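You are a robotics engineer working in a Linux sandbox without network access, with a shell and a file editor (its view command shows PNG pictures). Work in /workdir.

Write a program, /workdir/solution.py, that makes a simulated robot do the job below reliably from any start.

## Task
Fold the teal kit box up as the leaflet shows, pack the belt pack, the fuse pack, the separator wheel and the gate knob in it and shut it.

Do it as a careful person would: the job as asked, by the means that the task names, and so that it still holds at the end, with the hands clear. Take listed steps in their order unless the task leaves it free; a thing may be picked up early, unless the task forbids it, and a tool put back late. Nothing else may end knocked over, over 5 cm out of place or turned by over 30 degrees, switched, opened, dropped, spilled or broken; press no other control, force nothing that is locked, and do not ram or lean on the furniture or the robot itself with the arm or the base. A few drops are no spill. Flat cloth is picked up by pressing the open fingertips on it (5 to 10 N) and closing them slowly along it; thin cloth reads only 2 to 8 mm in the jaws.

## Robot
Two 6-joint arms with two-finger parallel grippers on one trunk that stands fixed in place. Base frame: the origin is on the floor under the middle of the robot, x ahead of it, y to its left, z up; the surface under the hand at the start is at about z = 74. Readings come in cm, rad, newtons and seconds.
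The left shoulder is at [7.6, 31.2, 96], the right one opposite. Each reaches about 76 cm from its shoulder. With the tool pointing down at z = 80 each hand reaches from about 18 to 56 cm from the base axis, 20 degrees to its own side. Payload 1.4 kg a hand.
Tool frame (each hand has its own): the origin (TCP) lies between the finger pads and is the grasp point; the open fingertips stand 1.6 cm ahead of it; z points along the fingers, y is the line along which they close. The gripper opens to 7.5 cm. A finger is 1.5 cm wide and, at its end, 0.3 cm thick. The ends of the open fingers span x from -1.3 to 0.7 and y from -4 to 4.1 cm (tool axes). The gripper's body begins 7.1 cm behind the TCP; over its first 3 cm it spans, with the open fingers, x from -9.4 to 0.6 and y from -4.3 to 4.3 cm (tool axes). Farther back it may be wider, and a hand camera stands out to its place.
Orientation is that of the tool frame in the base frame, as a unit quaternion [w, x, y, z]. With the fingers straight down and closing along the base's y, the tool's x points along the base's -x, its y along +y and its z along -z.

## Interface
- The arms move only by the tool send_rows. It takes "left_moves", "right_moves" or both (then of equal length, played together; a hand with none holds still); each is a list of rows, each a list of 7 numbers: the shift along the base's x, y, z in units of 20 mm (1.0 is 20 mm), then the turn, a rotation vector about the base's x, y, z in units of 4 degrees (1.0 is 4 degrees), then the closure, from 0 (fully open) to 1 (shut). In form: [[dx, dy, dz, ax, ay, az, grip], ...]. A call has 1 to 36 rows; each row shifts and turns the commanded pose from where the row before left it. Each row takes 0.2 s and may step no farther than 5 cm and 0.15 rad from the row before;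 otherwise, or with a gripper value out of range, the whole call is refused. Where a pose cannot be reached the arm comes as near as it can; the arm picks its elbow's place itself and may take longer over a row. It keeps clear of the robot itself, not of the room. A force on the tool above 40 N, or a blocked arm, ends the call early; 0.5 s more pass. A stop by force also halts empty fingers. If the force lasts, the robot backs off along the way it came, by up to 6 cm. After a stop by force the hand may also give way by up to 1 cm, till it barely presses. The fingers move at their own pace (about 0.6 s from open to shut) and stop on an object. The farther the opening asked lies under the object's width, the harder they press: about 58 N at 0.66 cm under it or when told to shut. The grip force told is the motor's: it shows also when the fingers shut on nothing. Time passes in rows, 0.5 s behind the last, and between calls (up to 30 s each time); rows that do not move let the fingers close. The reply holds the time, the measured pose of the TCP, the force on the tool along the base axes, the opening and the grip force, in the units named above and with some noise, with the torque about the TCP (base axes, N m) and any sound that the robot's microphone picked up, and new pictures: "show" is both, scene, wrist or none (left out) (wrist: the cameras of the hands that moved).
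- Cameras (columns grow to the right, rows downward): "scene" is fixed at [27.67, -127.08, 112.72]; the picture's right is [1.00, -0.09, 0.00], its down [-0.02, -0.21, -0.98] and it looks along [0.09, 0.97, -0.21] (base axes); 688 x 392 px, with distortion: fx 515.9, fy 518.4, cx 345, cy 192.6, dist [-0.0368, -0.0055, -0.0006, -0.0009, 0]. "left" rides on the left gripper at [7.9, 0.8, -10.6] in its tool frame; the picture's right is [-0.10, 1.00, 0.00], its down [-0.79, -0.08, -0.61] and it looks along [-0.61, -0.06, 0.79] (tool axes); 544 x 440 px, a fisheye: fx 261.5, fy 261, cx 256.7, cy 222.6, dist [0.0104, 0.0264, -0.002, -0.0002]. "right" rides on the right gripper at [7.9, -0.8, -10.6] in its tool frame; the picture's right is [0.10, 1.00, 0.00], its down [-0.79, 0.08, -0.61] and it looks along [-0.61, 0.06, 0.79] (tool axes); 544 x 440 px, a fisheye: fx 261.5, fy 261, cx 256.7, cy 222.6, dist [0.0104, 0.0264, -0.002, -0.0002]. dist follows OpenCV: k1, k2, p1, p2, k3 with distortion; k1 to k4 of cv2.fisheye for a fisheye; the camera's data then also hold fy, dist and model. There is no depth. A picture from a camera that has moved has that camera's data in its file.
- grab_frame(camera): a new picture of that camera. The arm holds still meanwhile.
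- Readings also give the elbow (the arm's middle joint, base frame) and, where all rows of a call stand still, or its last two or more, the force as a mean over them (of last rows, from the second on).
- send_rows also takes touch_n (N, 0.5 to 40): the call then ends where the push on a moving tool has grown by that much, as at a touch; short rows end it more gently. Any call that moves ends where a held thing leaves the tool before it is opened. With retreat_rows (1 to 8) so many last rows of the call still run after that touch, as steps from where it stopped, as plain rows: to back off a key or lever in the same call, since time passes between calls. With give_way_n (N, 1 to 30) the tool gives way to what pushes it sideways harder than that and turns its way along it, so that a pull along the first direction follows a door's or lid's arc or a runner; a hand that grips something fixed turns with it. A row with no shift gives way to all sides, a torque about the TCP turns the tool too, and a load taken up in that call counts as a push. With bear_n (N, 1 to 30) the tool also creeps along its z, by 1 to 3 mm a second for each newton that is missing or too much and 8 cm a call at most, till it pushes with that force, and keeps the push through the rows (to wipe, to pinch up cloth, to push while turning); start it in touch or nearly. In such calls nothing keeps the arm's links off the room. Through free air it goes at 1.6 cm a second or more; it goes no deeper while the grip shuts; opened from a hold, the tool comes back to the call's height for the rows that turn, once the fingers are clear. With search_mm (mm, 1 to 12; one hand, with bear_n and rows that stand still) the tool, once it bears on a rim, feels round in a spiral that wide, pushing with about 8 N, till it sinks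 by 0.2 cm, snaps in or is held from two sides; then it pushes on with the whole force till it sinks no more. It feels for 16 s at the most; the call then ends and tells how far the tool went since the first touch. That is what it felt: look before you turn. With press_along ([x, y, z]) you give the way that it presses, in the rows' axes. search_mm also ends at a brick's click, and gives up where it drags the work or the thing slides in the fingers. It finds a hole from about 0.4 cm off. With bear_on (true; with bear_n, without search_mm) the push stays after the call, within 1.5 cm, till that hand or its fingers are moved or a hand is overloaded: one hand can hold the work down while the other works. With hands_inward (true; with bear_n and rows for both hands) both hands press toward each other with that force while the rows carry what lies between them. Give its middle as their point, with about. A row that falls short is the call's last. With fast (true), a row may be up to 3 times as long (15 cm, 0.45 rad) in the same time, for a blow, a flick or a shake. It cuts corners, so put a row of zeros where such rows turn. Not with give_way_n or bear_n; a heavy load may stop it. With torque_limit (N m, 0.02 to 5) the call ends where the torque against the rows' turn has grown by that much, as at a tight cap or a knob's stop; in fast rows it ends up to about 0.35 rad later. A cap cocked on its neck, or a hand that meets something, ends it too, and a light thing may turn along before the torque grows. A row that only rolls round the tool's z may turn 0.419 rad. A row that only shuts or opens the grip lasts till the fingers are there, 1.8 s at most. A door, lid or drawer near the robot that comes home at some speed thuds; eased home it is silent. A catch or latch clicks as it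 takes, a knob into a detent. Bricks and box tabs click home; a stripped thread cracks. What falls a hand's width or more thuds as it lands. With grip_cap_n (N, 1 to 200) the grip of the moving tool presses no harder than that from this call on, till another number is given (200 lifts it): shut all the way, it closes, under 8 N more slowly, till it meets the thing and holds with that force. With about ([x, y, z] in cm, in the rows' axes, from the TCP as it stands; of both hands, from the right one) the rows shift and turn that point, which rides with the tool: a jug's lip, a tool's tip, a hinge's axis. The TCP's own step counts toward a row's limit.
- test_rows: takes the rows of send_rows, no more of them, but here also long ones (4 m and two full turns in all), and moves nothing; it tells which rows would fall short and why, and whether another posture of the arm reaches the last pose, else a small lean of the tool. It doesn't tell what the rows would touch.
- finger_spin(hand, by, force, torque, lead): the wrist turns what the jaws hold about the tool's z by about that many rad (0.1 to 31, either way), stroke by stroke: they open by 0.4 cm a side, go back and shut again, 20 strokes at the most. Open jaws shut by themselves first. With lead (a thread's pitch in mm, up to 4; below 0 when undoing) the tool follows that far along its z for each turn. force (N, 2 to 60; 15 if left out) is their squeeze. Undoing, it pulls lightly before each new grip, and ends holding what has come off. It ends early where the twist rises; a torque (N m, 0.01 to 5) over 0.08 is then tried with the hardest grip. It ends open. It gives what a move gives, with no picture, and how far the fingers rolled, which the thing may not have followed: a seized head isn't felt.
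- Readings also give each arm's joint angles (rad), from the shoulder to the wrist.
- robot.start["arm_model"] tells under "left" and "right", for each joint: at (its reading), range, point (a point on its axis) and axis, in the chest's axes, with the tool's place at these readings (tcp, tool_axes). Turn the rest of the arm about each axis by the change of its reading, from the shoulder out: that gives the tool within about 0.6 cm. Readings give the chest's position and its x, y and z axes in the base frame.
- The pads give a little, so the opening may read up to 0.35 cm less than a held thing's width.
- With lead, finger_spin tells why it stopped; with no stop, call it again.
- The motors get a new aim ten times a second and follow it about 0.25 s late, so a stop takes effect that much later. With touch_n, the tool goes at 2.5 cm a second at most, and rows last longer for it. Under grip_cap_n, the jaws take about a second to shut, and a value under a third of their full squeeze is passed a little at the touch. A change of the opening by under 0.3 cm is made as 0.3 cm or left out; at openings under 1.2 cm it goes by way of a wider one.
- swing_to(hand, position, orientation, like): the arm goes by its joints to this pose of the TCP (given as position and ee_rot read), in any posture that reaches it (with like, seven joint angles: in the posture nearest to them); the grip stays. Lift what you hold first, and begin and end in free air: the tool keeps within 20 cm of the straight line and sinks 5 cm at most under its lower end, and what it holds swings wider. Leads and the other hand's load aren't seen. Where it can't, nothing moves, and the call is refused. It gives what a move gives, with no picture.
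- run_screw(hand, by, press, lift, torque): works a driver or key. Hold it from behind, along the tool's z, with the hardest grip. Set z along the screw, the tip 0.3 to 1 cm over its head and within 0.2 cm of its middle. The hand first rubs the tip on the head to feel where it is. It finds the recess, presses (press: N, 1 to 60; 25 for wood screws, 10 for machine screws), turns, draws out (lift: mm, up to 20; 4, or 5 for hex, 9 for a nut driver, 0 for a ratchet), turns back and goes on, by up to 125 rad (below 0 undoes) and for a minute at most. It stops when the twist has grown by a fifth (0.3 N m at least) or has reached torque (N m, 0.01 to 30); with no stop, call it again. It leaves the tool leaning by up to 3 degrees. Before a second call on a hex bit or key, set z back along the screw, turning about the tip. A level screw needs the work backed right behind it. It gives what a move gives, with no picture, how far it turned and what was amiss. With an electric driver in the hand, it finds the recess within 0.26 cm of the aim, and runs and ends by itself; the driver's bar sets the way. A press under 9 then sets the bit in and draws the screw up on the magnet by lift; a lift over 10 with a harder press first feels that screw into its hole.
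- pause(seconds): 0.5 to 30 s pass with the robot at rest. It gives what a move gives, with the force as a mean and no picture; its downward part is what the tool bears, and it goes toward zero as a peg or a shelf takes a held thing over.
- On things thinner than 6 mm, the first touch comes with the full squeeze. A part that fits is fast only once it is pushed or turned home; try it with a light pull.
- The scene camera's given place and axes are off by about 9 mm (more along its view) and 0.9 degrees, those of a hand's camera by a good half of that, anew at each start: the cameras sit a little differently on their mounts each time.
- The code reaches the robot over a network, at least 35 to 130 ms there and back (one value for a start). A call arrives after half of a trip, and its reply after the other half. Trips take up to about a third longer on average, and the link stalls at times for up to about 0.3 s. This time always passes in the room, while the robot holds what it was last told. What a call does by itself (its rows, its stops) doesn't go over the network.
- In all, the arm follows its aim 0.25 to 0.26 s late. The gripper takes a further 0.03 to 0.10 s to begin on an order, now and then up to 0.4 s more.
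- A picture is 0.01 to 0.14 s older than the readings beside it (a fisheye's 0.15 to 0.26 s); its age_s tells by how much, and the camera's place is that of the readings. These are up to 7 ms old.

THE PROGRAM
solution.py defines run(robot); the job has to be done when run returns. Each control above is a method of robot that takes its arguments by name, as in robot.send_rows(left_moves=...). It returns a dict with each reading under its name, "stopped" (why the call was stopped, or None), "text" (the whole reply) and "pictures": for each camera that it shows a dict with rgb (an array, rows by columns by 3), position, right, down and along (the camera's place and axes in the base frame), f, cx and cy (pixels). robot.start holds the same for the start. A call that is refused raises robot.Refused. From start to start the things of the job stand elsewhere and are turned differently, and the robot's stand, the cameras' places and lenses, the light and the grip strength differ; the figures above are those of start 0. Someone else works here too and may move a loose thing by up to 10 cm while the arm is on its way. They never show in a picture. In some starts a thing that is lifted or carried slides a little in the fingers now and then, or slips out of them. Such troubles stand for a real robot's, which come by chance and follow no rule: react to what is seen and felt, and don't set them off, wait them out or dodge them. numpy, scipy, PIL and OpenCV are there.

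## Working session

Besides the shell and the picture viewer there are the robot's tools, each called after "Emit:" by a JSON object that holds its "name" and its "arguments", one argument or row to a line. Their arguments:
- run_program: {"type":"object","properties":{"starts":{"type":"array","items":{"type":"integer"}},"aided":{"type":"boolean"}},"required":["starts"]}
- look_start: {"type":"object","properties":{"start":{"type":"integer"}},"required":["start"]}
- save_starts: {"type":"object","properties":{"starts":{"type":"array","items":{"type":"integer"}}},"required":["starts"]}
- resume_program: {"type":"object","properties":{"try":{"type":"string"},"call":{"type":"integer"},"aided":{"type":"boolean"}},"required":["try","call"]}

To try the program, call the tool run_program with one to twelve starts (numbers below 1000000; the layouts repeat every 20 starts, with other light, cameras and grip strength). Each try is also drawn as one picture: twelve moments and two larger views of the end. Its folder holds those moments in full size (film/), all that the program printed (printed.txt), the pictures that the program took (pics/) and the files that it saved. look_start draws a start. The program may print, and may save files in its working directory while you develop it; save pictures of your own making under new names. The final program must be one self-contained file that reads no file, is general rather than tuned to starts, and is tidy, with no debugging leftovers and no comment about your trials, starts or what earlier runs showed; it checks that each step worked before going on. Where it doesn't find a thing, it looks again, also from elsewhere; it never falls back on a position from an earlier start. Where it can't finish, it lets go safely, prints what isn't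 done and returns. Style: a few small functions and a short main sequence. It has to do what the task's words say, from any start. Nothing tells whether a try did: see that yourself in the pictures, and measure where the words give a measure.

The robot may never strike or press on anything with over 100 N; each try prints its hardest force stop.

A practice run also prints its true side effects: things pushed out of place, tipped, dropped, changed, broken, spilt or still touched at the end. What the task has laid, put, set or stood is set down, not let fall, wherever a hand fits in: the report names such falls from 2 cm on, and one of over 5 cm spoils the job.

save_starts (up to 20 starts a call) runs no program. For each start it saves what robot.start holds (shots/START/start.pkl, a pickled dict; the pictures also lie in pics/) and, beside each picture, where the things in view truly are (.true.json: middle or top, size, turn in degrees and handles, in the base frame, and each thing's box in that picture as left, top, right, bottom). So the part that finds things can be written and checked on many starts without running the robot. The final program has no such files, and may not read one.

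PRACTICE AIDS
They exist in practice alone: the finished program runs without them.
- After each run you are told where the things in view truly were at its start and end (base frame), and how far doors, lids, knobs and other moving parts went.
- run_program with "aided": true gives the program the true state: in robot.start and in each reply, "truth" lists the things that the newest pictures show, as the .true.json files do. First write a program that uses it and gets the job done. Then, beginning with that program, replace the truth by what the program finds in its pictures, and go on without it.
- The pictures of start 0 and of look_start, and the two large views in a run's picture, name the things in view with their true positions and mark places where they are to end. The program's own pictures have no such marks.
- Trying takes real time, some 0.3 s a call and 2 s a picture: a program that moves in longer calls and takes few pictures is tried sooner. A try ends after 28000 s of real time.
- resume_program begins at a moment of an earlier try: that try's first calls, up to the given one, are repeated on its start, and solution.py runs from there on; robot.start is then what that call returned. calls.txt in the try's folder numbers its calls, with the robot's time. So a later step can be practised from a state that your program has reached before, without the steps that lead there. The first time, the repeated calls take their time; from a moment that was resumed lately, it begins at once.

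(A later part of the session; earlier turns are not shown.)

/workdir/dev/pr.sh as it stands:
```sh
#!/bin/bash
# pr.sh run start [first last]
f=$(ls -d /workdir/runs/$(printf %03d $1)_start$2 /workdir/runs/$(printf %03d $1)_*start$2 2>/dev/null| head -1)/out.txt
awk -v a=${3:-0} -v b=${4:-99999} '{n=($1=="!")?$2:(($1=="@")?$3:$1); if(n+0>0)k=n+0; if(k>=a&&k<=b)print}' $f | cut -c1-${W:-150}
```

```bash
cd /workdir/dev; W=190 ./pr.sh 59 2 | head -120
```

```text
edge 15.0 leaflet 60.0 far 37.0 near 40.0 {'fuse': array([32.73, 51.76, 37.87]), 'gate': array([ 53.81, -11.56,  45.  ]), 'sepa': array([ 37.  , -34.38,  45.  ]), 'belt': array([40.91, 39.02
 32 survey   t 42 box (34.7 -1.7 -3.7) true (35.8 -1.5 -3) |  | 166/177 212/211 250/263
@ survey 32
 35 things belt d1.2 (40.8 38.6 58) (-0.9 -0.6) fuse d0.4 (32.8 51.5 39) (-0.8 -0.4)
 42 things belt d1.8 (40.9 38.6 57) (-0.8 -0.6) fuse d0.3 (36.5 51.3 38) (-0.7 -0.5)
 46 things gate d0.5 (53.9 -11.7 45) (-1.1 -0.3)
 58 things sepa d0.7 (36.9 -34.2 135) (-1.3 -0.1) gate d0.4 (51.1 -37.1 129) (-1.1 -0.2)
 62 things gate d0.7 (51.3 -37.0 45) (-0.9 -0.1) sepa d0.4 (37.1 -34.0 90) (-1.1 0.1)
 71 things gate d0.8 (51.1 -37.1 45) (-1.1 -0.2) sepa d0.4 (37.1 -36.1 90) (-1.2 -0.1)
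 87 dragged  t 122 box (36.2 -9.8 -1.3) true (37.2 -9.5 -1) |  | 227/227 215/214 234/243
100 down       r (16.2 -1.2 -0.1) off (-0.2 -0.2 0.2) F (-6 -3 11)
101 edge       r (14.7 -1 0.7) off (-0.3 0 -0.4) F (12 -1 -3)
102 lifted     r (12.5 -1 4.4) off (-0.4 0 0.1) F (12 0 4)
106 over       r (8.2 -1.1 3.7) off (0.2 -0.1 0.2) F (6 1 2) | fasi=115 (37.2 -9.5 -1 0)
109 bent       r (6.7 -1.2 2.2) off (0.4 -0.2 0.3) F (1 -1 12) | fabaea=-23 fafrea=-23 fasi=145 (37.2 -9.5 -1 0)
116 seen     t 186 box (36.2 -9.7 -1.2) true (37.2 -9.4 -1) | fasi 86/85 fafrea -10/-10 fabaea -10/-10 | 129/129 98/107 192/201
@ far_side 117
128 over       r (7.3 -1.3 3.9) off (-0.7 -0.3 0.4) F (-2 -2 2) | fabaea=-10 fafrea=-10 fasi=124 (37.2 -9.4 -1 0)
131 bent       r (5.8 -1.4 1.9) off (-0.4 -0.3 0.3) F (0 -1 10) | fabaea=-61 fafrea=-61 fasi=156 (37.2 -9.4 -1 0)
138 seen     t 236 box (36.2 -9.5 -1.5) true (37 -9.2 -1) | fasi 92/93 fafrea -33/-33 fabaea -33/-32 | 147/148 113/122 188/197
@ far_side_ 139
155 dragged  t 260 box (38.9 -10.9 -0.7) true (39.8 -10.8 0) |  | 248/254 229/227 249/257
169 down       l (-16.8 1.1 0) off (-0.4 0.6 0.3) F (-1 5 14)
170 edge       l (-14.7 1 0.7) off (0.4 0.5 -0.5) F (-9 1 -5)
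171 lifted     l (-12.7 1.3 4) off (0.1 0.8 -0.4) F (-11 3 2)
175 over       l (-9 0.4 3.5) off (-1 -0.1 0) F (-5 0 3) | nesi=94 fabaea=-33 fafrea=-33 fasi=92 (40.2 -10.7 -2 0)
177 over       l (-8.6 0.5 3.5) off (-0.5 0 0) F (-4 -1 1) | nesi=102 (40.2 -10.7 -2 0)
179 over       l (-7.4 0.4 3.8) off (0.7 -0.1 0.3) F (-5 1 1) | nesi=120 (40.2 -10.7 -2 0)
182 bent       l (-6 0.4 2.2) off (0.4 -0.1 0.3) F (-3 1 14) | nefrea=-29 nesi=147 nebaea=-29 (40.2 -10.7 -2 0)
189 seen     t 328 box (39.4 -11.2 -2) true (40.3 -10.9 -2) | nesi 87/86 nefrea -14/-13 nebaea -13/-13 | 114/110 195/221 383/389
@ near_side 190
203 over       l (-7.7 0.2 3.6) off (0.3 -0.3 0.1) F (1 -3 0) | nefrea=-14 nesi=122 nebaea=-13 (40.3 -10.9 -2 0)
206 bent       l (-6.3 0.3 1.7) off (-0.2 -0.2 0) F (-1 0 10) | nefrea=-61 nesi=156 nebaea=-61 (40.3 -10.9 -2 0)
213 seen     t 381 box (39.4 -11.3 -2.1) true (40.3 -11 -2) | nesi 93/92 nefrea -33/-32 nebaea -33/-32 | 188/131 228/237 384/392
@ near_side_ 214
   ! 224 ['stopped in row 12 (left hand): the force on the tool passed its limit at 50 N (the readings are from after the stop); the commanded pose is now the me']
225 ear        l (-15.3 10.3 2.5) off (0.1 0 0) F (-1 1 4) | nefrea=-33 nesi=80 nebaea=-26 (40.4 -11.1 -2 0)
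   ! 227 ['stopped in row 5 (left hand): the force on the tool passed its limit at 42 N (the readings are from after the stop); the commanded pose is now the mea']
233 seen     t 421 box (39.6 -11.1 -1.9) true (40.4 -11.1 -2) | nesi 80/80 nebaea -26/-5 | 371/311 314/342 315/361
@ near_back_ear 234
243 ear        l (-8.3 3.3 0.8) off (0.3 0 -0.2) F (6 -2 -1) |  (40.4 -11.1 -2 0)
250 seen     t 462 box (39.5 -11.2 -1.8) true (40.4 -11.1 -2) | nebaea -28/-19 | 269/284 310/316 318/324
@ near_back_ear_ 251
   ! 260 ['stopped in row 8 (left hand): the force on the tool passed its limit at 46 N (the readings are from after the stop); the commanded pose is now the mea']
261 ear        l (-12.4 10.8 5) off (0 0 0) F (0 4 8) | nebaea=-29 (40.4 -11.2 -2 0)
   ! 263 ['stopped in row 4 (left hand): the force on the tool passed its limit at 46 N (the readings are from after the stop); the commanded pose is now the mea']
269 seen     t 500 box (39.4 -11.9 -0.9) true (40.3 -11.8 -1) | nebaea -28/-28 | 317/283 311/318 329/337
@ near_back_ear__ 270
   ! 280 ['stopped in row 11 (left hand): the force on the tool passed its limit at 50 N (the readings are from after the stop); the commanded pose is now the me']
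281 ear        l (-14.9 10.6 2.9) off (0 0 0) F (-3 4 6) |  (40.4 -11.9 -1 0)
   ! 283 ['stopped in row 5 (left hand): the force on the tool passed its limit at 42 N (the readings are from after the stop); the commanded pose is now the mea']
289 seen     t 541 box (39.5 -12.1 -0.9) true (40.4 -11.9 -1) | nebaea -27/-11 | 312/283 314/318 318/329
@ near_back_ear___ 290
   ! 300 ['stopped in row 9 (left hand): the force on the tool passed its limit at 49 N (the readings are from after the stop); the commanded pose is now the mea']
301 ear        l (-12.1 11.2 4.9) off (0 0 0) F (-2 6 10) | nebaea=-26 (40.4 -12.1 -1 0)
   ! 303 ['stopped in row 4 (left hand): the force on the tool passed its limit at 44 N (the readings are from after the stop); the commanded pose is now the mea']
309 seen     t 580 box (39.2 -12.8 1.7) true (40 -12.7 2) | nebaea -22/-22 | 282/282 305/359 334/364
@ near_back_ear____ 310
   ! 319 ['stopped in row 8 (left hand): the force on the tool passed its limit at 54 N (the readings are from after the stop); the commanded pose is now the mea']
320 ear        l (-13 11.3 4.7) off (0 0 0) F (-1 7 14) | nebaea=-23 (40 -12.8 2 0)
   ! 322 ['stopped in row 3 (left hand): the force on the tool passed its limit at 43 N (the readings are from after the stop); the commanded pose is now the mea']
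328 seen     t 618 box (39.1 -13 1.8) true (39.9 -12.8 2) |  | 301/277 305/327 328/376
@ near_back_ear_____ 329
FAILED ['run:1533', 'job:1419', 'fold_up:1410', 'fold:1284', 'repeat:981'] Failed('the near back ear does not stay folded')
```

```bash
cd /workdir/dev; W=170 ./pr.sh 59 12 | grep -v "things\|down  \|edge  " | head -150
```

```text
edge 30.0 leaflet 74.0 far 37.0 near 48.0 {'belt': array([60.22, 33.03, 97.13]), 'sepa': array([ 50.48, -43.67, 153.43]), 'fuse': array([ 40.34,  31.43, 123.69]), 'gate':
 32 survey   t 38 box (44.7 -9.3 -13.8) true (45.2 -8.7 -13) |  | 239/252 245/244 224/230
@ survey 32
 82 dragged  t 108 box (38.5 -10.6 -8.3) true (38.9 -10.1 -8) |  | 188/185 220/218 215/218
101 dragged  t 134 box (37.7 -10.7 -7) true (38.2 -10.2 -6) |  | 195/194 219/212 218/218
120 dragged  t 159 box (37.6 -11 -6.2) true (38 -10.4 -6) |  | 197/197 215/209 218/219
135 lifted     r (12.6 -1.1 4.4) off (-0.4 -0.1 0.1) F (11 1 4)
139 over       r (8.5 -1 3.7) off (0.5 0 0.2) F (4 -2 3) | fasi=108 (37.9 -10.4 -6 0)
141 over       r (8 -1 3.6) off (-0.1 0 0.1) F (4 -1 1) | fasi=118 (37.9 -10.4 -6 0)
144 bent       r (6.6 -1.1 2.1) off (0.2 -0.1 0.2) F (1 -1 13) | fafrea=-28 fasi=147 fabaea=-28 (37.9 -10.4 -6 0)
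151 seen     t 221 box (37.2 -10.8 -6.6) true (37.6 -10.1 -6) | fasi 86/87 fafrea -13/-13 fabaea -13/-13 | 115/115 95/103 191/202
@ far_side 152
169 dragged  t 244 box (36.9 -11.1 -5.2) true (37.3 -10.6 -5) |  | 212/214 218/212 231/232
188 dragged  t 268 box (36.8 -11.2 -4.4) true (37.2 -10.7 -4) |  | 210/217 221/213 236/233
207 dragged  t 292 box (36.8 -11.2 -4.3) true (37.1 -10.7 -4) |  | 215/214 220/213 226/228
221 over       r (7.3 -1.2 3.8) off (-0.7 -0.2 0.3) F (2 1 3) | fafrea=-13 fasi=125 fabaea=-13 (37.2 -10.7 -4 0)
224 bent       r (5.8 -1.2 1.7) off (-0.4 -0.2 0.1) F (0 -1 11) | fafrea=-70 fasi=158 fabaea=-70 (37.2 -10.7 -4 0)
231 seen     t 344 box (36.5 -11 -4.5) true (36.8 -10.4 -4) | fasi 94/94 fafrea -38/-39 fabaea -38/-34 | 137/138 106/117 179/186
@ far_side_ 232
247 dragged  t 366 box (44.8 -11.5 -3.1) true (45 -11 -3) | fabaea -38/-39 | 226/229 245/247 251/258
266 dragged  t 391 box (47 -11.6 -2.4) true (47.2 -11 -2) |  | 239/227 236/231 242/247
282 lifted     l (-7.8 -1 5.3) off (5 -1.5 0.9) F (-2 3 -2)
Again: the finger slipped off the card's edge.
287 seen     t 433 box (47.4 -11.8 -3.7) true (47.7 -11.2 -3) | nesi 5/5 | 114/110 209/221 273/286
@ near_side 288
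306 dragged  t 458 box (47.3 -11.6 -3.5) true (47.7 -11.2 -3) |  | 239/243 236/235 242/247
324 dragged  t 482 box (47.4 -11.6 -3.5) true (47.7 -11.2 -3) |  | 238/231 237/234 242/248
340 lifted     l (-10 0.6 4.7) off (2.8 0.1 0.4) F (-7 5 -1)
Again: the finger slipped off the card's edge.
345 seen     t 524 box (47.5 -12 -3.8) true (47.8 -11.3 -3) | nesi 42/42 | 113/109 206/221 263/275
@ near_side_ 346
363 dragged  t 548 box (47.5 -11.8 -3.6) true (47.8 -11.3 -3) |  | 230/234 237/232 234/240
381 dragged  t 572 box (47.5 -11.8 -3.5) true (47.8 -11.3 -3) |  | 229/221 236/231 232/239
399 dragged  t 596 box (47.5 -11.7 -3.3) true (47.8 -11.3 -3) |  | 229/223 238/230 234/240
414 over       l (-9 0.3 3.6) off (-0.9 -0.2 0.1) F (-5 2 2) | nesi=102 fafrea=-38 fasi=94 fabaea=-38 (47.8 -11.3 -3 0)
416 over       l (-8.6 0.4 3.7) off (-0.5 -0.1 0.2) F (-4 -2 0) | nesi=108 (47.8 -11.3 -3 0)
418 over       l (-7.1 0.3 4) off (0.9 -0.2 0.5) F (-7 4 0) | nesi=124 (47.8 -11.3 -3 0)
421 bent       l (-5.3 0.2 1.8) off (0.8 -0.3 0.5) F (1 0 9) | nebaea=-69 nefrea=-69 nesi=158 (47.8 -11.3 -3 0)
428 seen     t 651 box (47.6 -12.1 -3.6) true (47.8 -11.4 -3) | nesi 94/93 nefrea -38/-38 nebaea -38/-37 | 113/109 212/241 396/411
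@ near_side__ 429
445 dragged  t 673 box (47.6 -11.8 -3.2) true (47.8 -11.4 -3) |  | 257/264 248/256 267/276
457 ear        l (-8.6 3.5 0.9) off (-0.1 0.1 -0.1) F (10 -4 -3) | nebaea=172 nefrea=-38 nesi=82 (48 -11.5 -4 0)
464 seen     t 717 box (47.8 -11.9 -4) true (48 -11.5 -4) | nesi 82/82 nebaea 91/90 | 364/368 388/364 409/389
@ near_back_ear 465
481 dragged  t 739 box (47.7 -11.9 -3.8) true (48 -11.4 -3) |  | 239/235 262/272 254/259
500 dragged  t 764 box (47.7 -11.8 -3.6) true (48 -11.4 -3) |  | 248/241 260/277 252/258
519 dragged  t 789 box (47.7 -11.8 -3.6) true (48 -11.4 -3) |  | 246/240 266/274 251/258
   ! 531 ['stopped in row 12 (right hand): the force on the tool passed its limit at 42 N (the readings are from after the stop); the commanded pose is now the m']
532 ear        r (-15.4 -9 2.5) off (0.1 0 0) F (-1 0 2) | nebaea=90 (48.2 -11.3 -3 0)
539 seen     t 833 box (56 -10.4 15) true (56.2 -9.7 15) | nefrea -54/6 | 49/361 345/301 345/319
@ near_front_ear 540
556 dragged  t 857 box (51.9 -11.4 10.8) true (52.2 -10.8 11) | nesi 85/85 nefrea -54/-0 | 265/307 204/216 383/429
574 dragged  t 882 box (51.7 -11.5 10.4) true (52 -10.8 11) | nefrea -54/-0 | 281/285 206/230 370/426
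592 dragged  t 908 box (51.5 -11.4 10.1) true (51.9 -10.9 11) | nefrea -54/-0 | 282/286 208/234 372/425
604 ear        r (-9.3 -3.3 0.8) off (-0.8 0 -0.2) F (6 -1 -2) | nefrea=-54 (51.9 -10.9 11 0)
611 seen     t 952 box (51.5 -11.5 10.2) true (51.9 -10.9 11) | nefrea -54/103 | 247/272 403/414 408/438
@ near_front_ear_ 612
627 dragged  t 976 box (40.7 -9.5 7.7) true (41.1 -9.1 8) | nefrea -54/102 | 283/295 201/214 355/379
645 dragged  t 1001 box (39.9 -9.6 6.7) true (40.1 -9.1 7) | nefrea -54/98 | 275/291 191/212 269/352
663 dragged  t 1024 box (39.3 -9.5 5.9) true (39.6 -9 7) | nefrea -54/102 | 275/291 199/212 279/298
675 ear        l (9 3.2 1.4) off (0.5 -0.2 0.4) F (-5 3 2) | fasi=85 fabaea=172 (39.6 -9 7 0)
682 seen     t 1068 box (39.4 -9.3 6.3) true (39.5 -9 7) | nefrea -54/102 fasi 85/86 fabaea 89/88 | 139/175 168/178 206/214
@ far_back_ear 683
699 dragged  t 1090 box (38.8 -9.4 5.4) true (39.2 -9 6) | nefrea -54/99 | 257/285 182/196 266/300
717 dragged  t 1113 box (38.6 -9.3 5.2) true (39 -8.9 6) | nefrea -54/97 | 259/288 179/195 266/296
735 dragged  t 1136 box (38.5 -9.3 4.9) true (38.8 -8.9 6) | nefrea -54/96 | 260/289 183/197 266/295
747 ear        r (8.4 -3.5 0.8) off (-0.2 -0.1 -0.2) F (-7 -2 2) | fafrea=172 fasi=80 fabaea=88 (38.6 -9 5 0)
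754 seen     t 1181 box (38.3 -9.4 4.3) true (38.6 -9 5) | nefrea -54/95 fasi 80/80 fafrea 93/92 | 136/172 130/139 158/173
@ far_front_ear 755
771 dragged  t 1203 box (38.1 -9.4 4.1) true (38.5 -9 5) | nefrea -54/95 | 247/266 184/195 257/280
789 dragged  t 1226 box (38.1 -9.4 4.1) true (38.5 -9 5) | nefrea -54/95 | 250/269 185/195 259/277
807 dragged  t 1249 box (38.1 -9.4 4.1) true (38.4 -9 5) | nefrea -54/95 | 244/264 185/193 258/277
Again: the box is not as expected.
823 seen     t 1279 box (38.1 -9.2 4.3) true (38.4 -8.9 5) | nefrea -53/94 | 91/156 186/182 231/237
@ front_wall 824
840 dragged  t 1301 box (38 -9.3 4.1) true (38.4 -8.9 5) | ri -0/-7 in 0/6 nefrea -53/94 | 243/264 183/192 253/277
858 dragged  t 1324 box (38 -9.3 4) true (38.4 -8.9 5) | ri -0/-11 in 0/11 nefrea -53/94 | 250/262 185/196 259/274
876 dragged  t 1347 box (38 -9.3 4) true (38.4 -8.9 5) | ri -0/-14 in 0/14 nefrea -53/94 | 245/262 186/194 256/277
890 nudge      r (10 -7.6 2.8) off (0 -0.6 -0.7) F (9 -1 -2) | fafrea=92 fasi=92 (38.3 -9 4 0)
895 nudge      r (-9.8 -7.5 3.1) off (0.1 -0.5 -0.4) F (-9 -1 0) | nefrea=4 nesi=92 (38.5 -9 5 0)
904 lifted     r (0.4 -17.7 3.9) off (0.4 -0.3 -0.6) F (1 -11 3)
908 up         r (0.3 -8.5 9.2) off (0.3 0 -0.4) F (1 -2 -2) | nefrea=-44 fr=74 ri=21 in=14 (38.5 -9 5 0)
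910 over       r (0.2 -4.1 5.6) off (0.2 0 0) F (2 -1 6) | nefrea=-48 nesi=82 fr=86 ri=78 in=19 (38.5 -9 5 0)
912 low        r (-0.5 -5.1 1.2) off (0.3 0 -0.1) F (0 0 4) | nefrea=-41 nesi=76 fr=89 ri=95 in=59 fafrea=90 (38.5 -9 5 0)
   ! 916 ['stopped in row 2 (right hand): the held thing left the tool; the commanded pose is now the measured one']
   ! 919 ['stopped in row 2 (right hand): the held thing left the tool; the commanded pose is now the measured one']
923 pinch 0.85 r (-0.6 -7.4 2.1) off (0.2 0.2 0) F (-5 -2 0) | ri=70 in=110 (38.6 -9.1 5 0)
928 pushed 0.87 r (-1.2 -7.6 1.3) off (-0.4 -0.2 0.3) F (1 1 30) | ri=74 in=106 (38.6 -9.1 5 0)
936 seen     t 1454 box (38 -9.2 4.4) true (38.4 -8.8 5) | fr 90/90 ri 76/80 in 104/90 nesi 75/83 nefrea -40/83 nebaea 90/85 fasi 91/91 fafrea 90/83 | 182/242 151/190 217
@ rolled 937
   ! 942 ['heard: click, click']
944 seat 2     r (-5.3 -7.7 5.5) off (-0.3 0.1 -0.1) F (0 2 19) | ri=87 in=93 (38.4 -8.8 5 0)
950 seat 2     r (4.5 -7.5 5.4) off (-0.5 0.2 -0.2) F (1 1 20) |  (38.4 -8.8 5 0)
956 seen     t 1487 box (38.1 -9.3 4.4) true (38.4 -8.8 5) | ri 89/81 nesi 75/75 nefrea -40/83 nebaea 90/89 fafrea 90/82 | 187/243 186/180 235/230
@ front_wall_ 957
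973 dragged  t 1508 box (38 -9.2 4.5) true (38.4 -8.8 5) | ri 89/90 nefrea -40/90 fafrea 90/90 | 237/259 194/204 250/265
992 dragged  t 1532 box (38 -9.2 4.6) true (38.4 -8.8 5) | nefrea -40/90 | 226/259 195/201 242/264
1010 dragged  t 1555 box (38 -9.2 4.5) true (38.4 -8.8 5) | nefrea -40/90 | 222/259 196/204 244/265
1025 lifted     l (11.8 23.5 3.3) off (-0.1 0.5 -0.3) F (13 1 3)
1029 over       l (9 23.3 2.4) off (1 0.3 -0.2) F (-1 1 3) | ri=89 in=90 fawi=89 (38.6 -8.6 6 0)
1031 over       l (8.8 23.3 2.4) off (0.8 0.3 -0.2) F (3 0 2) | fawi=92 (38.6 -8.6 6 0)
1033 over       l (8.1 23.3 2.3) off (0 0.3 -0.3) F (2 1 0) | fawi=113 (38.6 -8.6 6 0)
1036 bent       l (6 23.6 0.6) off (-0.5 0.6 -0.5) F (2 1 8) | fawi=172 (38.6 -8.6 6 0)
1043 seen     t 1617 box (38.2 -9.3 6) true (38.5 -8.9 7) | nefrea -40/90 fawi 103/104 | 147/126 127/126 160/158
@ far_wing 1044
1061 dragged  t 1642 box (47.2 -10.8 5.2) true (47.4 -10.2 6) | nesi 85/85 nefrea -40/90 | 215/251 217/203 222/256
1079 dragged  t 1666 box (47.7 -10.7 4.6) true (48 -10.2 5) | nefrea -40/90 | 218/259 204/209 237/263
1097 dragged  t 1690 box (47.8 -10.7 4.5) true (48 -10.2 5) | nefrea -40/90 | 220/259 208/208 225/264
1112 lifted     r (-11.2 21.9 3.8) off (0.6 -0.6 0.2) F (-5 4 8)
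1116 over       r (-9.1 22.3 2.1) off (-1.1 -0.2 -0.5) F (-9 -5 -2) | nefrea=-63 nesi=85 newi=84 fawi=103 (48.7 -10.2 6 0)
1118 over       r (-8.9 22.3 2.3) off (-0.9 -0.2 -0.4) F (-9 -6 -2) | newi=86 (48.7 -10.2 6 0)
1120 over       r (-8.5 22.2 2.3) off (-0.4 -0.3 -0.3) F (-6 0 -2) | newi=96 (48.7 -10.2 6 0)
1123 bent       r (-6.9 22.3 0.7) off (-0.4 -0.2 -0.4) F (-5 -3 6) | newi=165 (48.7 -10.2 6 0)
1130 seen     t 1753 box (48.5 -10.6 5.4) true (48.7 -10.2 6) | newi 98/99 nefrea -63/90 fasi 91/94 | 102/101 307/298 400/383
@ near_wing 1131
1146 dragged  t 1777 box (41.9 -10.8 3.7) true (42.3 -10.4 4) | nefrea -63/90 | 217/249 212/201 295/312
1165 dragged  t 1801 box (41.7 -10.8 3.6) true (42 -10.4 4) | nefrea -63/90 | 207/261 210/199 294/302
1183 dragged  t 1825 box (41.5 -10.8 3.5) true (41.9 -10.4 4) | nefrea -63/90 | 206/257 209/201 288/306
1199 lifted     l (-0.2 32 3.1) off (-0.2 0.1 -0.4) F (1 11 2)
1203 over       l (-0.4 29 2.1) off (-0.4 1 -0.5) F (2 4 2) | newi=98 fl=87 (41.9 -10.5 4 0)
1205 over       l (-0.4 28.9 2) off (-0.4 0.9 -0.6) F (-1 5 1) |  (41.9 -10.5 4 0)
1207 over       l (-0.4 28.5 2.1) off (-0.4 0.4 -0.4) F (-4 8 -1) | fl=101 (41.9 -10.5 4 0)
1209 bent       l (-0.3 27.6 2.4) off (-0.3 -0.4 -0.2) F (1 4 0) | fl=118 (41.9 -10.5 4 0)
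1216 seen     t 1886 box (41.5 -11.5 2.7) true (41.9 -10.8 4) | fl 68/66 newi 98/96 nefrea -62/90 fawi 103/105 | 220/219 208/206 234/246
@ flap 1217
1232 dragged  t 1907 box (38.7 -5.6 1.4) true (38.9 -5.2 2) | newi 98/99 nefrea -62/90 | 187/276 212/213 233/261
1245 pinched 0.26 l (-0.3 29.9 1.7) off (-0.3 0.1 -0.4) F (-4 0 1)
1255 seen     t 1962 box (38.7 -5.5 1.1) true (38.9 -5.1 2) | ba -0/21 fl 57/61 nefrea -63/90 | 237/273 172/182 338/360
@ back_wall 1256
1265 pushed     l (-0.6 4.3 11.3) off (-0.6 0.2 -0.2) F (-6 5 0) | ba=90 li=34 fl=57 (38.9 -5.1 2 0)
1273 seen     t 2011 box (38.7 -5.5 1) true (38.9 -5.1 2) | ba 90/45 li 15/12 fl 57/58 nefrea -63/90 nebaea 92/89 | 181/198 169/182 322/329
@ back_wall_ 1274
1280 grasp 4.33 l (13.6 43.5 0.1) off (-0.3 0.1 -0.3) F (-1 1 2)
1287 set 4.33   l (2.4 2.7 0.2) off (-0.5 0.4 0) F (0 -1 10)
@ belt 1294
Again: the fuse pack has been moved.
1305 grasp 3.44 l (0.1 39.8 0.1) off (-0.4 0.1 -0.3) F (-2 -1 2)
1312 set 3.4    l (-5.4 3.1 0.7) off (-0.4 0.5 0.5) F (-3 3 19)
@ fuse 1319
1325 grasp 4.3  r (10.8 -38.3 0.1) off (0 0.1 0) F (4 -1 4)
1331 set 4.3    r (3.2 -4.2 0.3) off (-0.2 0 0.1) F (-1 -1 7)
@ sepa 1338
Again: the gate knob has been moved.
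1349 grasp 3.87 r (3.2 -27.7 0) off (-0.1 0 -0.1) F (-2 1 2)
1355 set 3.87   r (-3.7 -4.3 0.2) off (-0.3 -0.1 0) F (1 1 9)
@ gate 1362
1370 pushed     l (-0.7 3.1 10.4) off (-0.7 0.1 -0.3) F (-5 6 1) | nebaea=94 li=46 (39 -5.2 2 0)
1376 touch      r (-0.3 -3.8 11.2) off (-0.3 -0.1 0.1) F (0 -1 3) | fl=61 (39.1 -5.6 2 0)
1380 corner     l (-0.6 10 -0.3) off (-0.6 0.4 0.1) F (-3 4 16) r (-0.2 -6 10.9) off (-0.2 -0.1 0) F (-1 -1 3) |  (39.1 -5.6 2 0)
1383 in         r (-0.3 -2 10.3) off (-0.3 -0.6 -0.5) F (4 -2 0) | nebaea=94 ba=87 li=73 fl=102 (39 -4.5 2 0)
```

```bash
cd /workdir/dev; W=200 ./pr.sh 59 12 1383 2000; W=170 ./pr.sh 59 12 267 340 | grep "down\|edge\|lifted"
```

```text
1383 in         r (-0.3 -2 10.3) off (-0.3 -0.6 -0.5) F (4 -2 0) | nebaea=94 ba=87 li=73 fl=102 (39 -4.5 2 0)
1386 in         r (-0.3 -1.8 10.4) off (-0.3 -0.4 -0.5) F (3 -3 1) | fl=106 (39 -4.5 2 0)
1389 in         r (-0.3 -1.6 10.5) off (-0.3 -0.2 -0.4) F (4 -3 1) | fl=112 (39 -4.5 2 0)
1392 tucked     r (-0.3 -2.4 7.9) off (-0.3 0.4 0.3) F (-3 -2 5) | nebaea=97 li=82 (39 -4.4 2 0)
1396 home       r (0.1 -2.7 5.5) off (0.1 0.2 -0.1) F (0 1 4) | nebaea=100 nefrea=-68 nesi=89 ba=90 li=90 fl=90 (39 -4.4 2 0)
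1405 seen     t 2228 box (39.4 -4.7 1) true (39 -4.4 2) | ba 88/88 li 91/43 fl 88/55 nesi 89/84 newi 97/100 nefrea -68/90 nebaea 90/97 fasi 91/96 | 166/181 210/241 284/410
@ lid 1406
Again: the box is not as expected.
1414 seen     t 2248 box (39.5 -4.8 0.9) true (39 -4.4 2) | li 91/43 fl 88/47 nesi 89/84 newi 97/102 nefrea -68/90 nebaea 90/99 fasi 91/96 | 89/264 121/138 246/404
@ lid_ 1415
Again: the box is not as expected.
1423 seen     t 2267 box (39.5 -4.8 0.8) true (39 -4.4 2) | li 91/43 fl 88/45 nesi 89/85 newi 97/105 nefrea -68/90 nebaea 90/100 fasi 91/95 | 91/262 120/136 249/403
@ lid__ 1424
Again: the box is not as expected.
1432 seen     t 2286 box (39.4 -4.7 0.9) true (39 -4.4 2) | li 91/42 fl 88/44 nesi 89/85 newi 97/108 nefrea -68/90 nebaea 90/100 fasi 91/94 | 83/258 123/136 251/403
@ lid___ 1433
Again: the box is not as expected.
1441 seen     t 2305 box (39.3 -4.7 1) true (39 -4.4 2) | li 91/42 fl 88/45 nesi 89/85 newi 97/108 nefrea -68/90 nebaea 90/100 fasi 91/95 | 88/263 123/140 247/405
@ lid____ 1442
Again: the box is not as expected.
1450 seen     t 2324 box (39.5 -4.8 0.7) true (39 -4.4 2) | li 91/42 fl 88/45 nesi 89/85 newi 97/107 nefrea -68/90 nebaea 90/100 fasi 91/95 | 96/258 124/140 260/415
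@ lid_____ 1451
FAILED ['run:1533', 'job:1423', 'work_lid:1399', 'repeat:981'] Failed('the lid does not stay shut')
280 down       l (-16.9 1 -0.1) off (-0.4 0.5 0.2) F (-2 4 11)
281 edge       l (-14.6 0.9 0.6) off (0.5 0.4 -0.5) F (-11 2 -4)
282 lifted     l (-7.8 -1 5.3) off (5 -1.5 0.9) F (-2 3 -2)
Again: the finger slipped off the card's edge.
338 down       l (-17 1 -0.1) off (-0.6 0.5 0.2) F (2 2 11)
339 edge       l (-14.6 0.9 0.8) off (0.5 0.4 -0.3) F (-4 -3 -4)
340 lifted     l (-10 0.6 4.7) off (2.8 0.1 0.4) F (-7 5 -1)
Again: the finger slipped off the card's edge.
```

```bash
cd /workdir/dev; W=150 ./pr.sh 59 8 | grep -v "things\|down  \|edge  \|over  \|^@" | head -150
```

```text
edge 21.0 leaflet 69.0 far 37.0 near 40.0 {'sepa': array([ 55.38, -33.88, 180.  ]), 'belt': array([ 61.37,  35.36, 144.46]), 'gate': array([ 33.76, -3
 32 survey   t 38 box (39 -5.8 -29) true (38.4 -5.7 -29) |  | 216/223 267/266 242/250
 84 dragged  t 111 box (36.6 -9.8 -17.6) true (35.9 -9.7 -17) |  | 181/180 242/242 199/204
102 dragged  t 136 box (36.2 -11.2 -11.8) true (35.5 -11.1 -11) |  | 191/192 242/239 201/207
121 dragged  t 162 box (36.1 -11.3 -9.6) true (35.5 -11.2 -9) |  | 199/204 238/237 201/207
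137 lifted     r (12.4 -0.9 4.6) off (-0.5 0.1 0.1) F (12 1 4)
144 bent       r (7.3 -1.1 2.1) off (1 -0.1 0.2) F (0 -2 12) | fafrea=-16 fasi=142 fabaea=-16 (35.5 -11.2 -9 0)
151 seen     t 224 box (35.7 -11.1 -9.8) true (35 -10.8 -9) | fasi 84/83 fafrea -4/-6 fabaea -4/-5 | 140/140 90/100 158/173
170 dragged  t 248 box (36 -11.4 -7.5) true (35.3 -11.4 -7) |  | 192/207 254/255 201/210
190 dragged  t 274 box (36.1 -11.5 -7.1) true (35.3 -11.4 -7) |  | 196/208 259/257 202/207
210 dragged  t 300 box (36.1 -11.5 -6.6) true (35.4 -11.4 -6) |  | 195/209 256/256 201/207
227 bent       r (5.8 -1.4 1.8) off (-0.3 -0.4 0.2) F (-1 -1 10) | fafrea=-69 fasi=158 fabaea=-69 (35.4 -11.4 -6 0)
234 seen     t 351 box (35.9 -11.2 -6.6) true (35.1 -11.2 -6) | fasi 94/94 fafrea -38/-38 fabaea -38/-30 | 152/156 100/117 177/187
252 dragged  t 375 box (37.9 -11.4 -5.1) true (37.1 -11.4 -5) | fabaea -38/-38 | 213/220 269/266 241/240
271 dragged  t 400 box (38.4 -11.5 -4.3) true (37.7 -11.5 -4) |  | 217/221 258/256 232/232
291 dragged  t 426 box (38.5 -11.5 -4.2) true (37.7 -11.5 -4) |  | 220/224 261/257 235/236
308 lifted     l (-8.6 -0.8 5) off (4.3 -1.3 0.7) F (0 0 -3)
Again: the finger slipped off the card's edge.
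313 seen     t 468 box (38.8 -11.6 -5) true (38.1 -11.5 -5) | nesi 10/11 | 123/121 204/214 270/281
332 dragged  t 494 box (38.9 -11.5 -5) true (38.1 -11.5 -5) |  | 214/222 270/264 227/229
352 dragged  t 520 box (38.9 -11.5 -4.8) true (38.1 -11.5 -5) |  | 217/221 271/266 229/230
372 dragged  t 546 box (39 -11.5 -4.7) true (38.2 -11.5 -4) |  | 219/222 266/262 229/231
388 lifted     l (-9.6 0 4.5) off (2.9 -0.5 0.1) F (-4 2 -4)
Again: the finger slipped off the card's edge.
393 seen     t 588 box (39 -11.5 -4.5) true (38.3 -11.5 -4) | nesi 44/44 | 124/124 203/216 264/278
414 dragged  t 614 box (39.1 -11.5 -4.4) true (38.3 -11.5 -4) |  | 210/214 274/268 219/225
434 dragged  t 641 box (39.1 -11.5 -4.5) true (38.3 -11.5 -4) |  | 208/214 268/262 224/227
455 dragged  t 668 box (39.2 -11.6 -4.4) true (38.4 -11.5 -4) |  | 211/215 269/263 219/224
475 bent       l (-6.1 0.4 1.5) off (-0.1 -0.1 0.2) F (-2 0 10) | nebaea=-67 nesi=157 nefrea=-67 (38.4 -11.5 -4 0)
482 seen     t 722 box (39.3 -11.8 -4.1) true (38.5 -11.7 -4) | nesi 93/92 nefrea -36/-36 nebaea -36/-35 | 122/120 209/236 390/408
502 dragged  t 748 box (39.4 -11.7 -4) true (38.6 -11.7 -4) |  | 250/254 281/284 255/263
523 dragged  t 775 box (39.4 -11.7 -3.9) true (38.6 -11.6 -4) |  | 247/249 277/283 255/264
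544 dragged  t 802 box (39.4 -11.7 -3.9) true (38.6 -11.6 -4) |  | 249/252 282/286 258/265
558 ear        l (-8.6 3.3 0.9) off (-0.1 0 -0.1) F (7 -2 -1) | nebaea=172 nesi=81 nefrea=-36 (38.8 -11.8 -4 0)
565 seen     t 849 box (39.6 -11.6 -4.2) true (38.8 -11.8 -4) | nesi 81/81 nebaea 90/89 | 385/385 408/366 431/389
585 dragged  t 875 box (39.5 -11.7 -4.2) true (38.7 -11.7 -4) |  | 220/232 311/315 234/238
606 dragged  t 903 box (39.5 -11.7 -4) true (38.7 -11.7 -4) |  | 230/234 314/311 234/240
626 dragged  t 930 box (39.5 -11.7 -3.8) true (38.7 -11.7 -3) |  | 232/233 307/307 237/240
639 ear        r (-8.9 -3.5 1.6) off (-0.4 -0.2 0.6) F (4 -1 -2) | nebaea=90 nefrea=172 (38.7 -11.7 -3 0)
646 seen     t 976 box (39.5 -11.8 -3.6) true (38.8 -11.7 -3) | nefrea 89/89 | 319/264 247/354 263/381
665 dragged  t 1001 box (37.5 -9.5 -0.4) true (36.7 -9.5 0) |  | 239/246 264/266 266/269
680 ear        l (8.9 3 1.5) off (0.4 -0.4 0.5) F (-5 4 2) | nefrea=88 fasi=83 fabaea=172 (36.7 -9.5 0 0)
687 seen     t 1050 box (37.6 -9.4 -0.4) true (36.7 -9.5 0) | fasi 83/83 fabaea 89/89 | 145/195 164/174 210/222
699 ear        r (8.9 -3.1 1.8) off (0.3 0.2 0.8) F (-4 -2 2) | fafrea=170 fabaea=89 (36.7 -9.5 0 0)
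706 seen     t 1096 box (37.4 -9.4 -0.6) true (36.7 -9.5 0) | nesi 83/86 fafrea 88/88 | 95/147 135/146 149/171
719 nudge      r (9.4 -7.2 3.8) off (-0.5 -0.2 0.3) F (10 -1 -3) | fafrea=88 fasi=92 (36.7 -9.6 -1 0)
724 nudge      r (-10 -6.8 4.2) off (-0.1 0.2 0.7) F (-10 -2 3) | nesi=92 (36.8 -9.6 0 0)
736 lifted     r (0.6 -16.4 5.2) off (0.6 0.9 0.6) F (5 -6 4)
740 up         r (-0.1 -7.8 10.4) off (-0.1 0.7 0.8) F (-3 -3 0) | fr=67 ri=42 in=8 (36.8 -9.6 0 0)
744 low        r (0.4 -7.4 2.4) off (1.2 -2.4 1.1) F (8 -9 17) | fr=61 ri=41 in=7 (36.8 -9.6 0 0)
   ! 749 ['stopped in row 3 (right hand): the held thing left the tool; the commanded pose is now the measured one']
752 pinch 1.1  r (0.2 -8.9 2.9) off (1 -1.5 0.8) F (1 -4 26) | fr=70 ri=33 in=5 (36.8 -9.6 0 0)
   ! 755 ['stopped in row 3 (right hand): the force on the tool passed its limit at 43 N (the readings are from after the stop); the commanded pose is
   ! 757 ['stopped in row 13 (right hand): the force on the tool passed its limit at 44 N (the readings are from after the stop); the commanded pose i
   ! 759 ['stopped in row 12 (right hand): the force on the tool passed its limit at 47 N (the readings are from after the stop); the commanded pose i
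760 pushed 0.72 r (0.4 -8.7 3.3) off (0 0 0) F (1 -2 18) | fr=78 ri=23 in=1 (36.8 -9.6 0 0)
   ! 762 ['stopped in row 3 (right hand): the force on the tool passed its limit at 52 N (the readings are from after the stop); the commanded pose is
769 seen     t 1214 box (37.5 -9.5 -0.7) true (36.8 -9.4 0) | fr 42/42 ri 23/30 in 1/20 nesi 92/92 fasi 92/92 | 217/238 221/209 234/249
773 seen     t 1221 box (37.5 -9.3 -0.4) true (36.8 -9.4 0) | ri 23/30 in 1/20 | 222/210 231/246
782 low        r (-1.5 -5.2 1) off (-0.7 -0.2 -0.3) F (0 -1 2) |  (36.8 -9.4 0 0)
789 pinch 0.57 r (-1.3 -7.8 1.6) off (-0.5 -0.1 -0.5) F (3 2 -2) |  (36.8 -9.5 0 0)
794 pushed 0.0 r (-1.1 -8.2 0.1) off (-0.3 -0.4 -0.9) F (2 1 16) |  (36.8 -9.5 0 0)
802 seen     t 1272 box (37.5 -9.5 -0.7) true (36.8 -9.5 0) | fr 17/17 ri 28/16 in -1/10 | 334/343 235/213 278/267
806 seen     t 1279 box (37.5 -9.4 -0.5) true (36.8 -9.5 0) | ri 28/17 in -1/9 | 226/212 270/266
818 nudge      r (9.7 -7.7 2.7) off (-0.3 -0.7 -0.8) F (9 -1 -1) |  (36.7 -9.6 -1 0)
823 nudge      r (-10.4 -7.2 2.9) off (-0.4 -0.2 -0.6) F (-6 0 7) |  (36.7 -9.6 -1 0)
831 up         r (-0.6 -8 9) off (-0.6 0.5 -0.6) F (-3 -3 0) | fr=73 ri=41 in=4 (36.7 -9.7 -1 0)
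835 low        r (-1.1 -5.1 0.9) off (-0.3 -0.1 -0.4) F (1 0 5) | fr=89 ri=97 in=57 (36.7 -9.7 -1 0)
   ! 839 ['stopped in row 3 (right hand): the held thing left the tool; the commanded pose is now the measured one']
843 pinch 0.87 r (-0.8 -7.5 1.9) off (0 0.1 -0.2) F (4 4 0) | ri=70 in=110 (36.7 -9.7 -1 0)
848 pushed 0.87 r (-1.3 -7.7 1.1) off (-0.5 -0.3 0.1) F (0 0 30) | ri=74 in=107 (36.7 -9.7 -1 0)
856 seen     t 1370 box (37.5 -9.8 -1.5) true (36.7 -9.7 -1) | fr 90/90 ri 75/89 in 104/90 nefrea 90/84 fafrea 90/84 | 218/224 201/226 303/306
   ! 862 ['heard: click, click']
864 seat 2     r (-5.1 -7.5 5.5) off (-0.1 0.3 -0.1) F (1 2 20) | ri=90 in=89 (36.7 -9.7 -1 0)
871 seat 2     r (4.8 -7.5 5.4) off (-0.2 0.3 -0.2) F (1 1 21) |  (36.7 -9.7 -1 0)
877 seen     t 1404 box (37.4 -9.7 -1.3) true (36.7 -9.7 -1) | ri 93/89 in 86/90 nefrea 90/83 fafrea 90/84 | 202/209 208/204 292/307
893 lifted     l (11.9 23.3 3.6) off (-0.3 0.3 0) F (13 0 4)
904 bent       l (5.4 23.6 0.8) off (-1.2 0.6 -0.3) F (2 0 4) | fawi=172 (36.7 -9.6 -1 0)
911 seen     t 1468 box (37.1 -10.2 -0.2) true (36.4 -10.3 0) | ri 93/90 in 87/90 nefrea 90/90 fawi 103/104 fafrea 90/90 | 140/147 130/129 164/158
928 dragged  t 1490 box (39.4 -10.6 0.3) true (38.7 -10.4 1) | ri 93/90 in 87/90 | 255/284 239/237 256/289
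944 lifted     r (-11.6 21.7 3.4) off (0.3 -0.8 -0.2) F (-11 -3 2)
955 bent       r (-6.4 22.5 0.9) off (0.1 0 -0.2) F (-2 -1 5) | newi=160 (39.4 -10.5 2 0)
962 seen     t 1554 box (40.1 -10.3 1.3) true (39.5 -10.4 2) | ri 93/90 in 87/90 newi 95/96 | 107/105 333/334 433/433
977 lifted     l (0 31.9 3.3) off (0 0.1 -0.2) F (0 10 3)
985 bent       l (-0.2 28.4 2.4) off (-0.2 0.4 -0.1) F (-1 4 1) | fl=104 (39.5 -10.4 2 0)
992 seen     t 1614 box (40.3 -10.8 1) true (39.5 -10.8 2) | ri 92/90 in 87/90 fl 60/59 | 207/223 232/233 263/281
1009 dragged  t 1637 box (38.6 -5.6 1) true (37.7 -5.5 1) | ri 92/90 in 87/90 | 235/272 247/243 224/259
1022 pinched 0.27 l (0 30.4 1.8) off (0 0.2 -0.1) F (-1 0 2)
1032 seen     t 1693 box (38.8 -5.5 1.4) true (37.6 -5.4 1) | ri 92/90 in 87/90 ba -0/15 li -0/7 fl 49/53 nesi 91/87 nebaea 89/92 fasi 91/96 | 273/288
1043 pushed     l (-0.3 4.5 11.5) off (-0.3 0.4 0) F (-5 6 2) | ba=90 li=15 fl=49 (37.6 -6.9 2 6)
1051 seen     t 1744 box (38.6 -6.6 0.6) true (37.6 -6.7 1) | in 87/90 ba 90/35 li 3/8 fl 49/45 nesi 91/88 fasi 91/95 | 170/174 167/192 286/348
1058 grasp 4.33 l (13.3 44 0) off (0 0.1 0) F (2 0 3)
1065 set 4.33   l (3.1 2.7 0.2) off (0.2 0.4 0) F (1 1 2)
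1094 grasp 3.42 l (-2 40.2 0.1) off (0.1 0.2 -0.1) F (-2 -1 3)
1101 set 3.42   l (-5 3.1 0.3) off (0 0.5 0.1) F (2 0 9)
1114 grasp 4.29 r (12.9 -30.7 0) off (0.1 0.1 0.3) F (0 0 4)
1120 set 4.29   r (3.3 -4.1 0.4) off (-0.1 0.1 0.2) F (0 0 2)
1133 grasp 3.88 r (-2.4 -30.7 0) off (0 0.1 0.1) F (-3 2 0)
1139 set 3.88   r (-3.5 -4.1 0.4) off (-0.1 0.1 0.2) F (1 0 2)
1156 pushed     l (-0.3 3.3 10.7) off (-0.3 0.3 0.1) F (-6 7 1) | li=43 (37.6 -6.8 1 0)
1162 touch      r (-0.2 -3.8 11.5) off (-0.2 -0.1 0.4) F (-1 -1 2) | li=63 fl=58 (37.9 -7.6 1 0)
1166 corner     l (0.1 10 -0.3) off (0.1 0.4 0.1) F (3 1 13) r (-0.2 -6.1 11.4) off (-0.2 -0.1 0.3) F (-1 -1 3) |  (37.9 -7.6 1 0)
1169 in         r (-0.3 -2.1 10.6) off (-0.3 -0.7 -0.3) F (5 -2 1) | ba=86 li=74 fl=90 (37.8 -6.2 0 0)
1172 in         r (-0.3 -1.9 10.7) off (-0.3 -0.5 -0.2) F (1 -4 0) | fl=95 (37.8 -6.2 0 0)
1175 in         r (-0.3 -1.7 10.8) off (-0.3 -0.4 -0.1) F (-2 -5 0) | fl=101 (37.8 -6.2 0 0)
1178 in         r (-0.3 -1.4 11) off (-0.3 -0.1 0.1) F (-3 -6 0) | fl=108 (37.8 -6.2 0 0)
1181 tucked     r (-0.2 -2.7 7.9) off (-0.2 0 0.2) F (-1 -3 3) | li=85 fl=99 (37.9 -6 1 0)
1185 home       r (0.1 -2.9 5.7) off (0.1 0 0.1) F (-1 1 3) | li=92 fl=87 (37.9 -6.1 1 0)
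1194 seen     t 1979 box (39.2 -6 0.3) true (37.9 -6.1 1) | in 87/90 ba 88/89 li 92/67 fl 87/48 nesi 91/86 nebaea 90/94 fasi 91/97 | 178/172 206/236 2
1203 pushed     l (0.1 1.4 8.7) off (0.1 -0.2 0.1) F (-3 1 2) |  (37.9 -6 1 0)
1209 touch      r (-0.1 -3.7 11.4) off (-0.1 0 0.4) F (-1 -1 1) |  (37.9 -6 1 0)
1213 corner     l (-0.1 10 -0.3) off (-0.1 0.4 0.1) F (-3 4 13) r (0 -6 11.3) off (0 0 0.3) F (-1 0 1) |  (37.9 -6 1 0)
1216 in         r (0.3 -1 11.1) off (0.3 0.4 0.3) F (5 1 0) |  (37.9 -6 1 0)
1219 tucked     r (0.2 -2.8 7.9) off (0.2 0 0.3) F (0 1 2) |  (37.9 -6 1 0)
1223 home       r (0.2 -3.2 5.6) off (0.2 -0.3 0) F (0 0 3) |  (37.9 -6 1 0)
1232 seen     t 2046 box (39 -6 0) true (37.9 -6 1) | in 87/90 li 93/43 fl 87/48 nesi 91/89 nebaea 90/97 fasi 91/94 | 130/210 39/46 264/399
Again: the box is not as expected.
1241 seen     t 2065 box (39.2 -6 0.3) true (37.9 -6 1) | in 87/90 li 93/57 fl 87/47 nesi 91/86 nebaea 90/99 fasi 91/97 | 102/252 131/146 224/306
Again: the box is not as expected.
1250 seen     t 2084 box (39 -5.9 0.2) true (37.9 -6 1) | in 87/90 li 93/43 fl 87/48 nesi 91/87 newi 95/93 nebaea 90/100 fasi 91/95 | 144/253 108/118 
Again: the box is not as expected.
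1259 seen     t 2104 box (39.2 -5.9 0.4) true (37.9 -6 1) | in 87/90 li 93/64 fl 87/48 nesi 91/85 nebaea 90/102 fasi 91/97 | 93/244 131/145 195/274
Again: there is nothing under the fingers.
1273 seen     t 2129 box (38.9 -6 0) true (37.9 -6 1) | in 87/90 li 93/42 fl 87/47 nesi 91/89 nebaea 90/101 fasi 91/94 | 135/213 34/41 267/389
FAILED ['run:1533', 'job:1423', 'work_lid:1399', 'repeat:981'] Failed('the lid does not stay shut')
```

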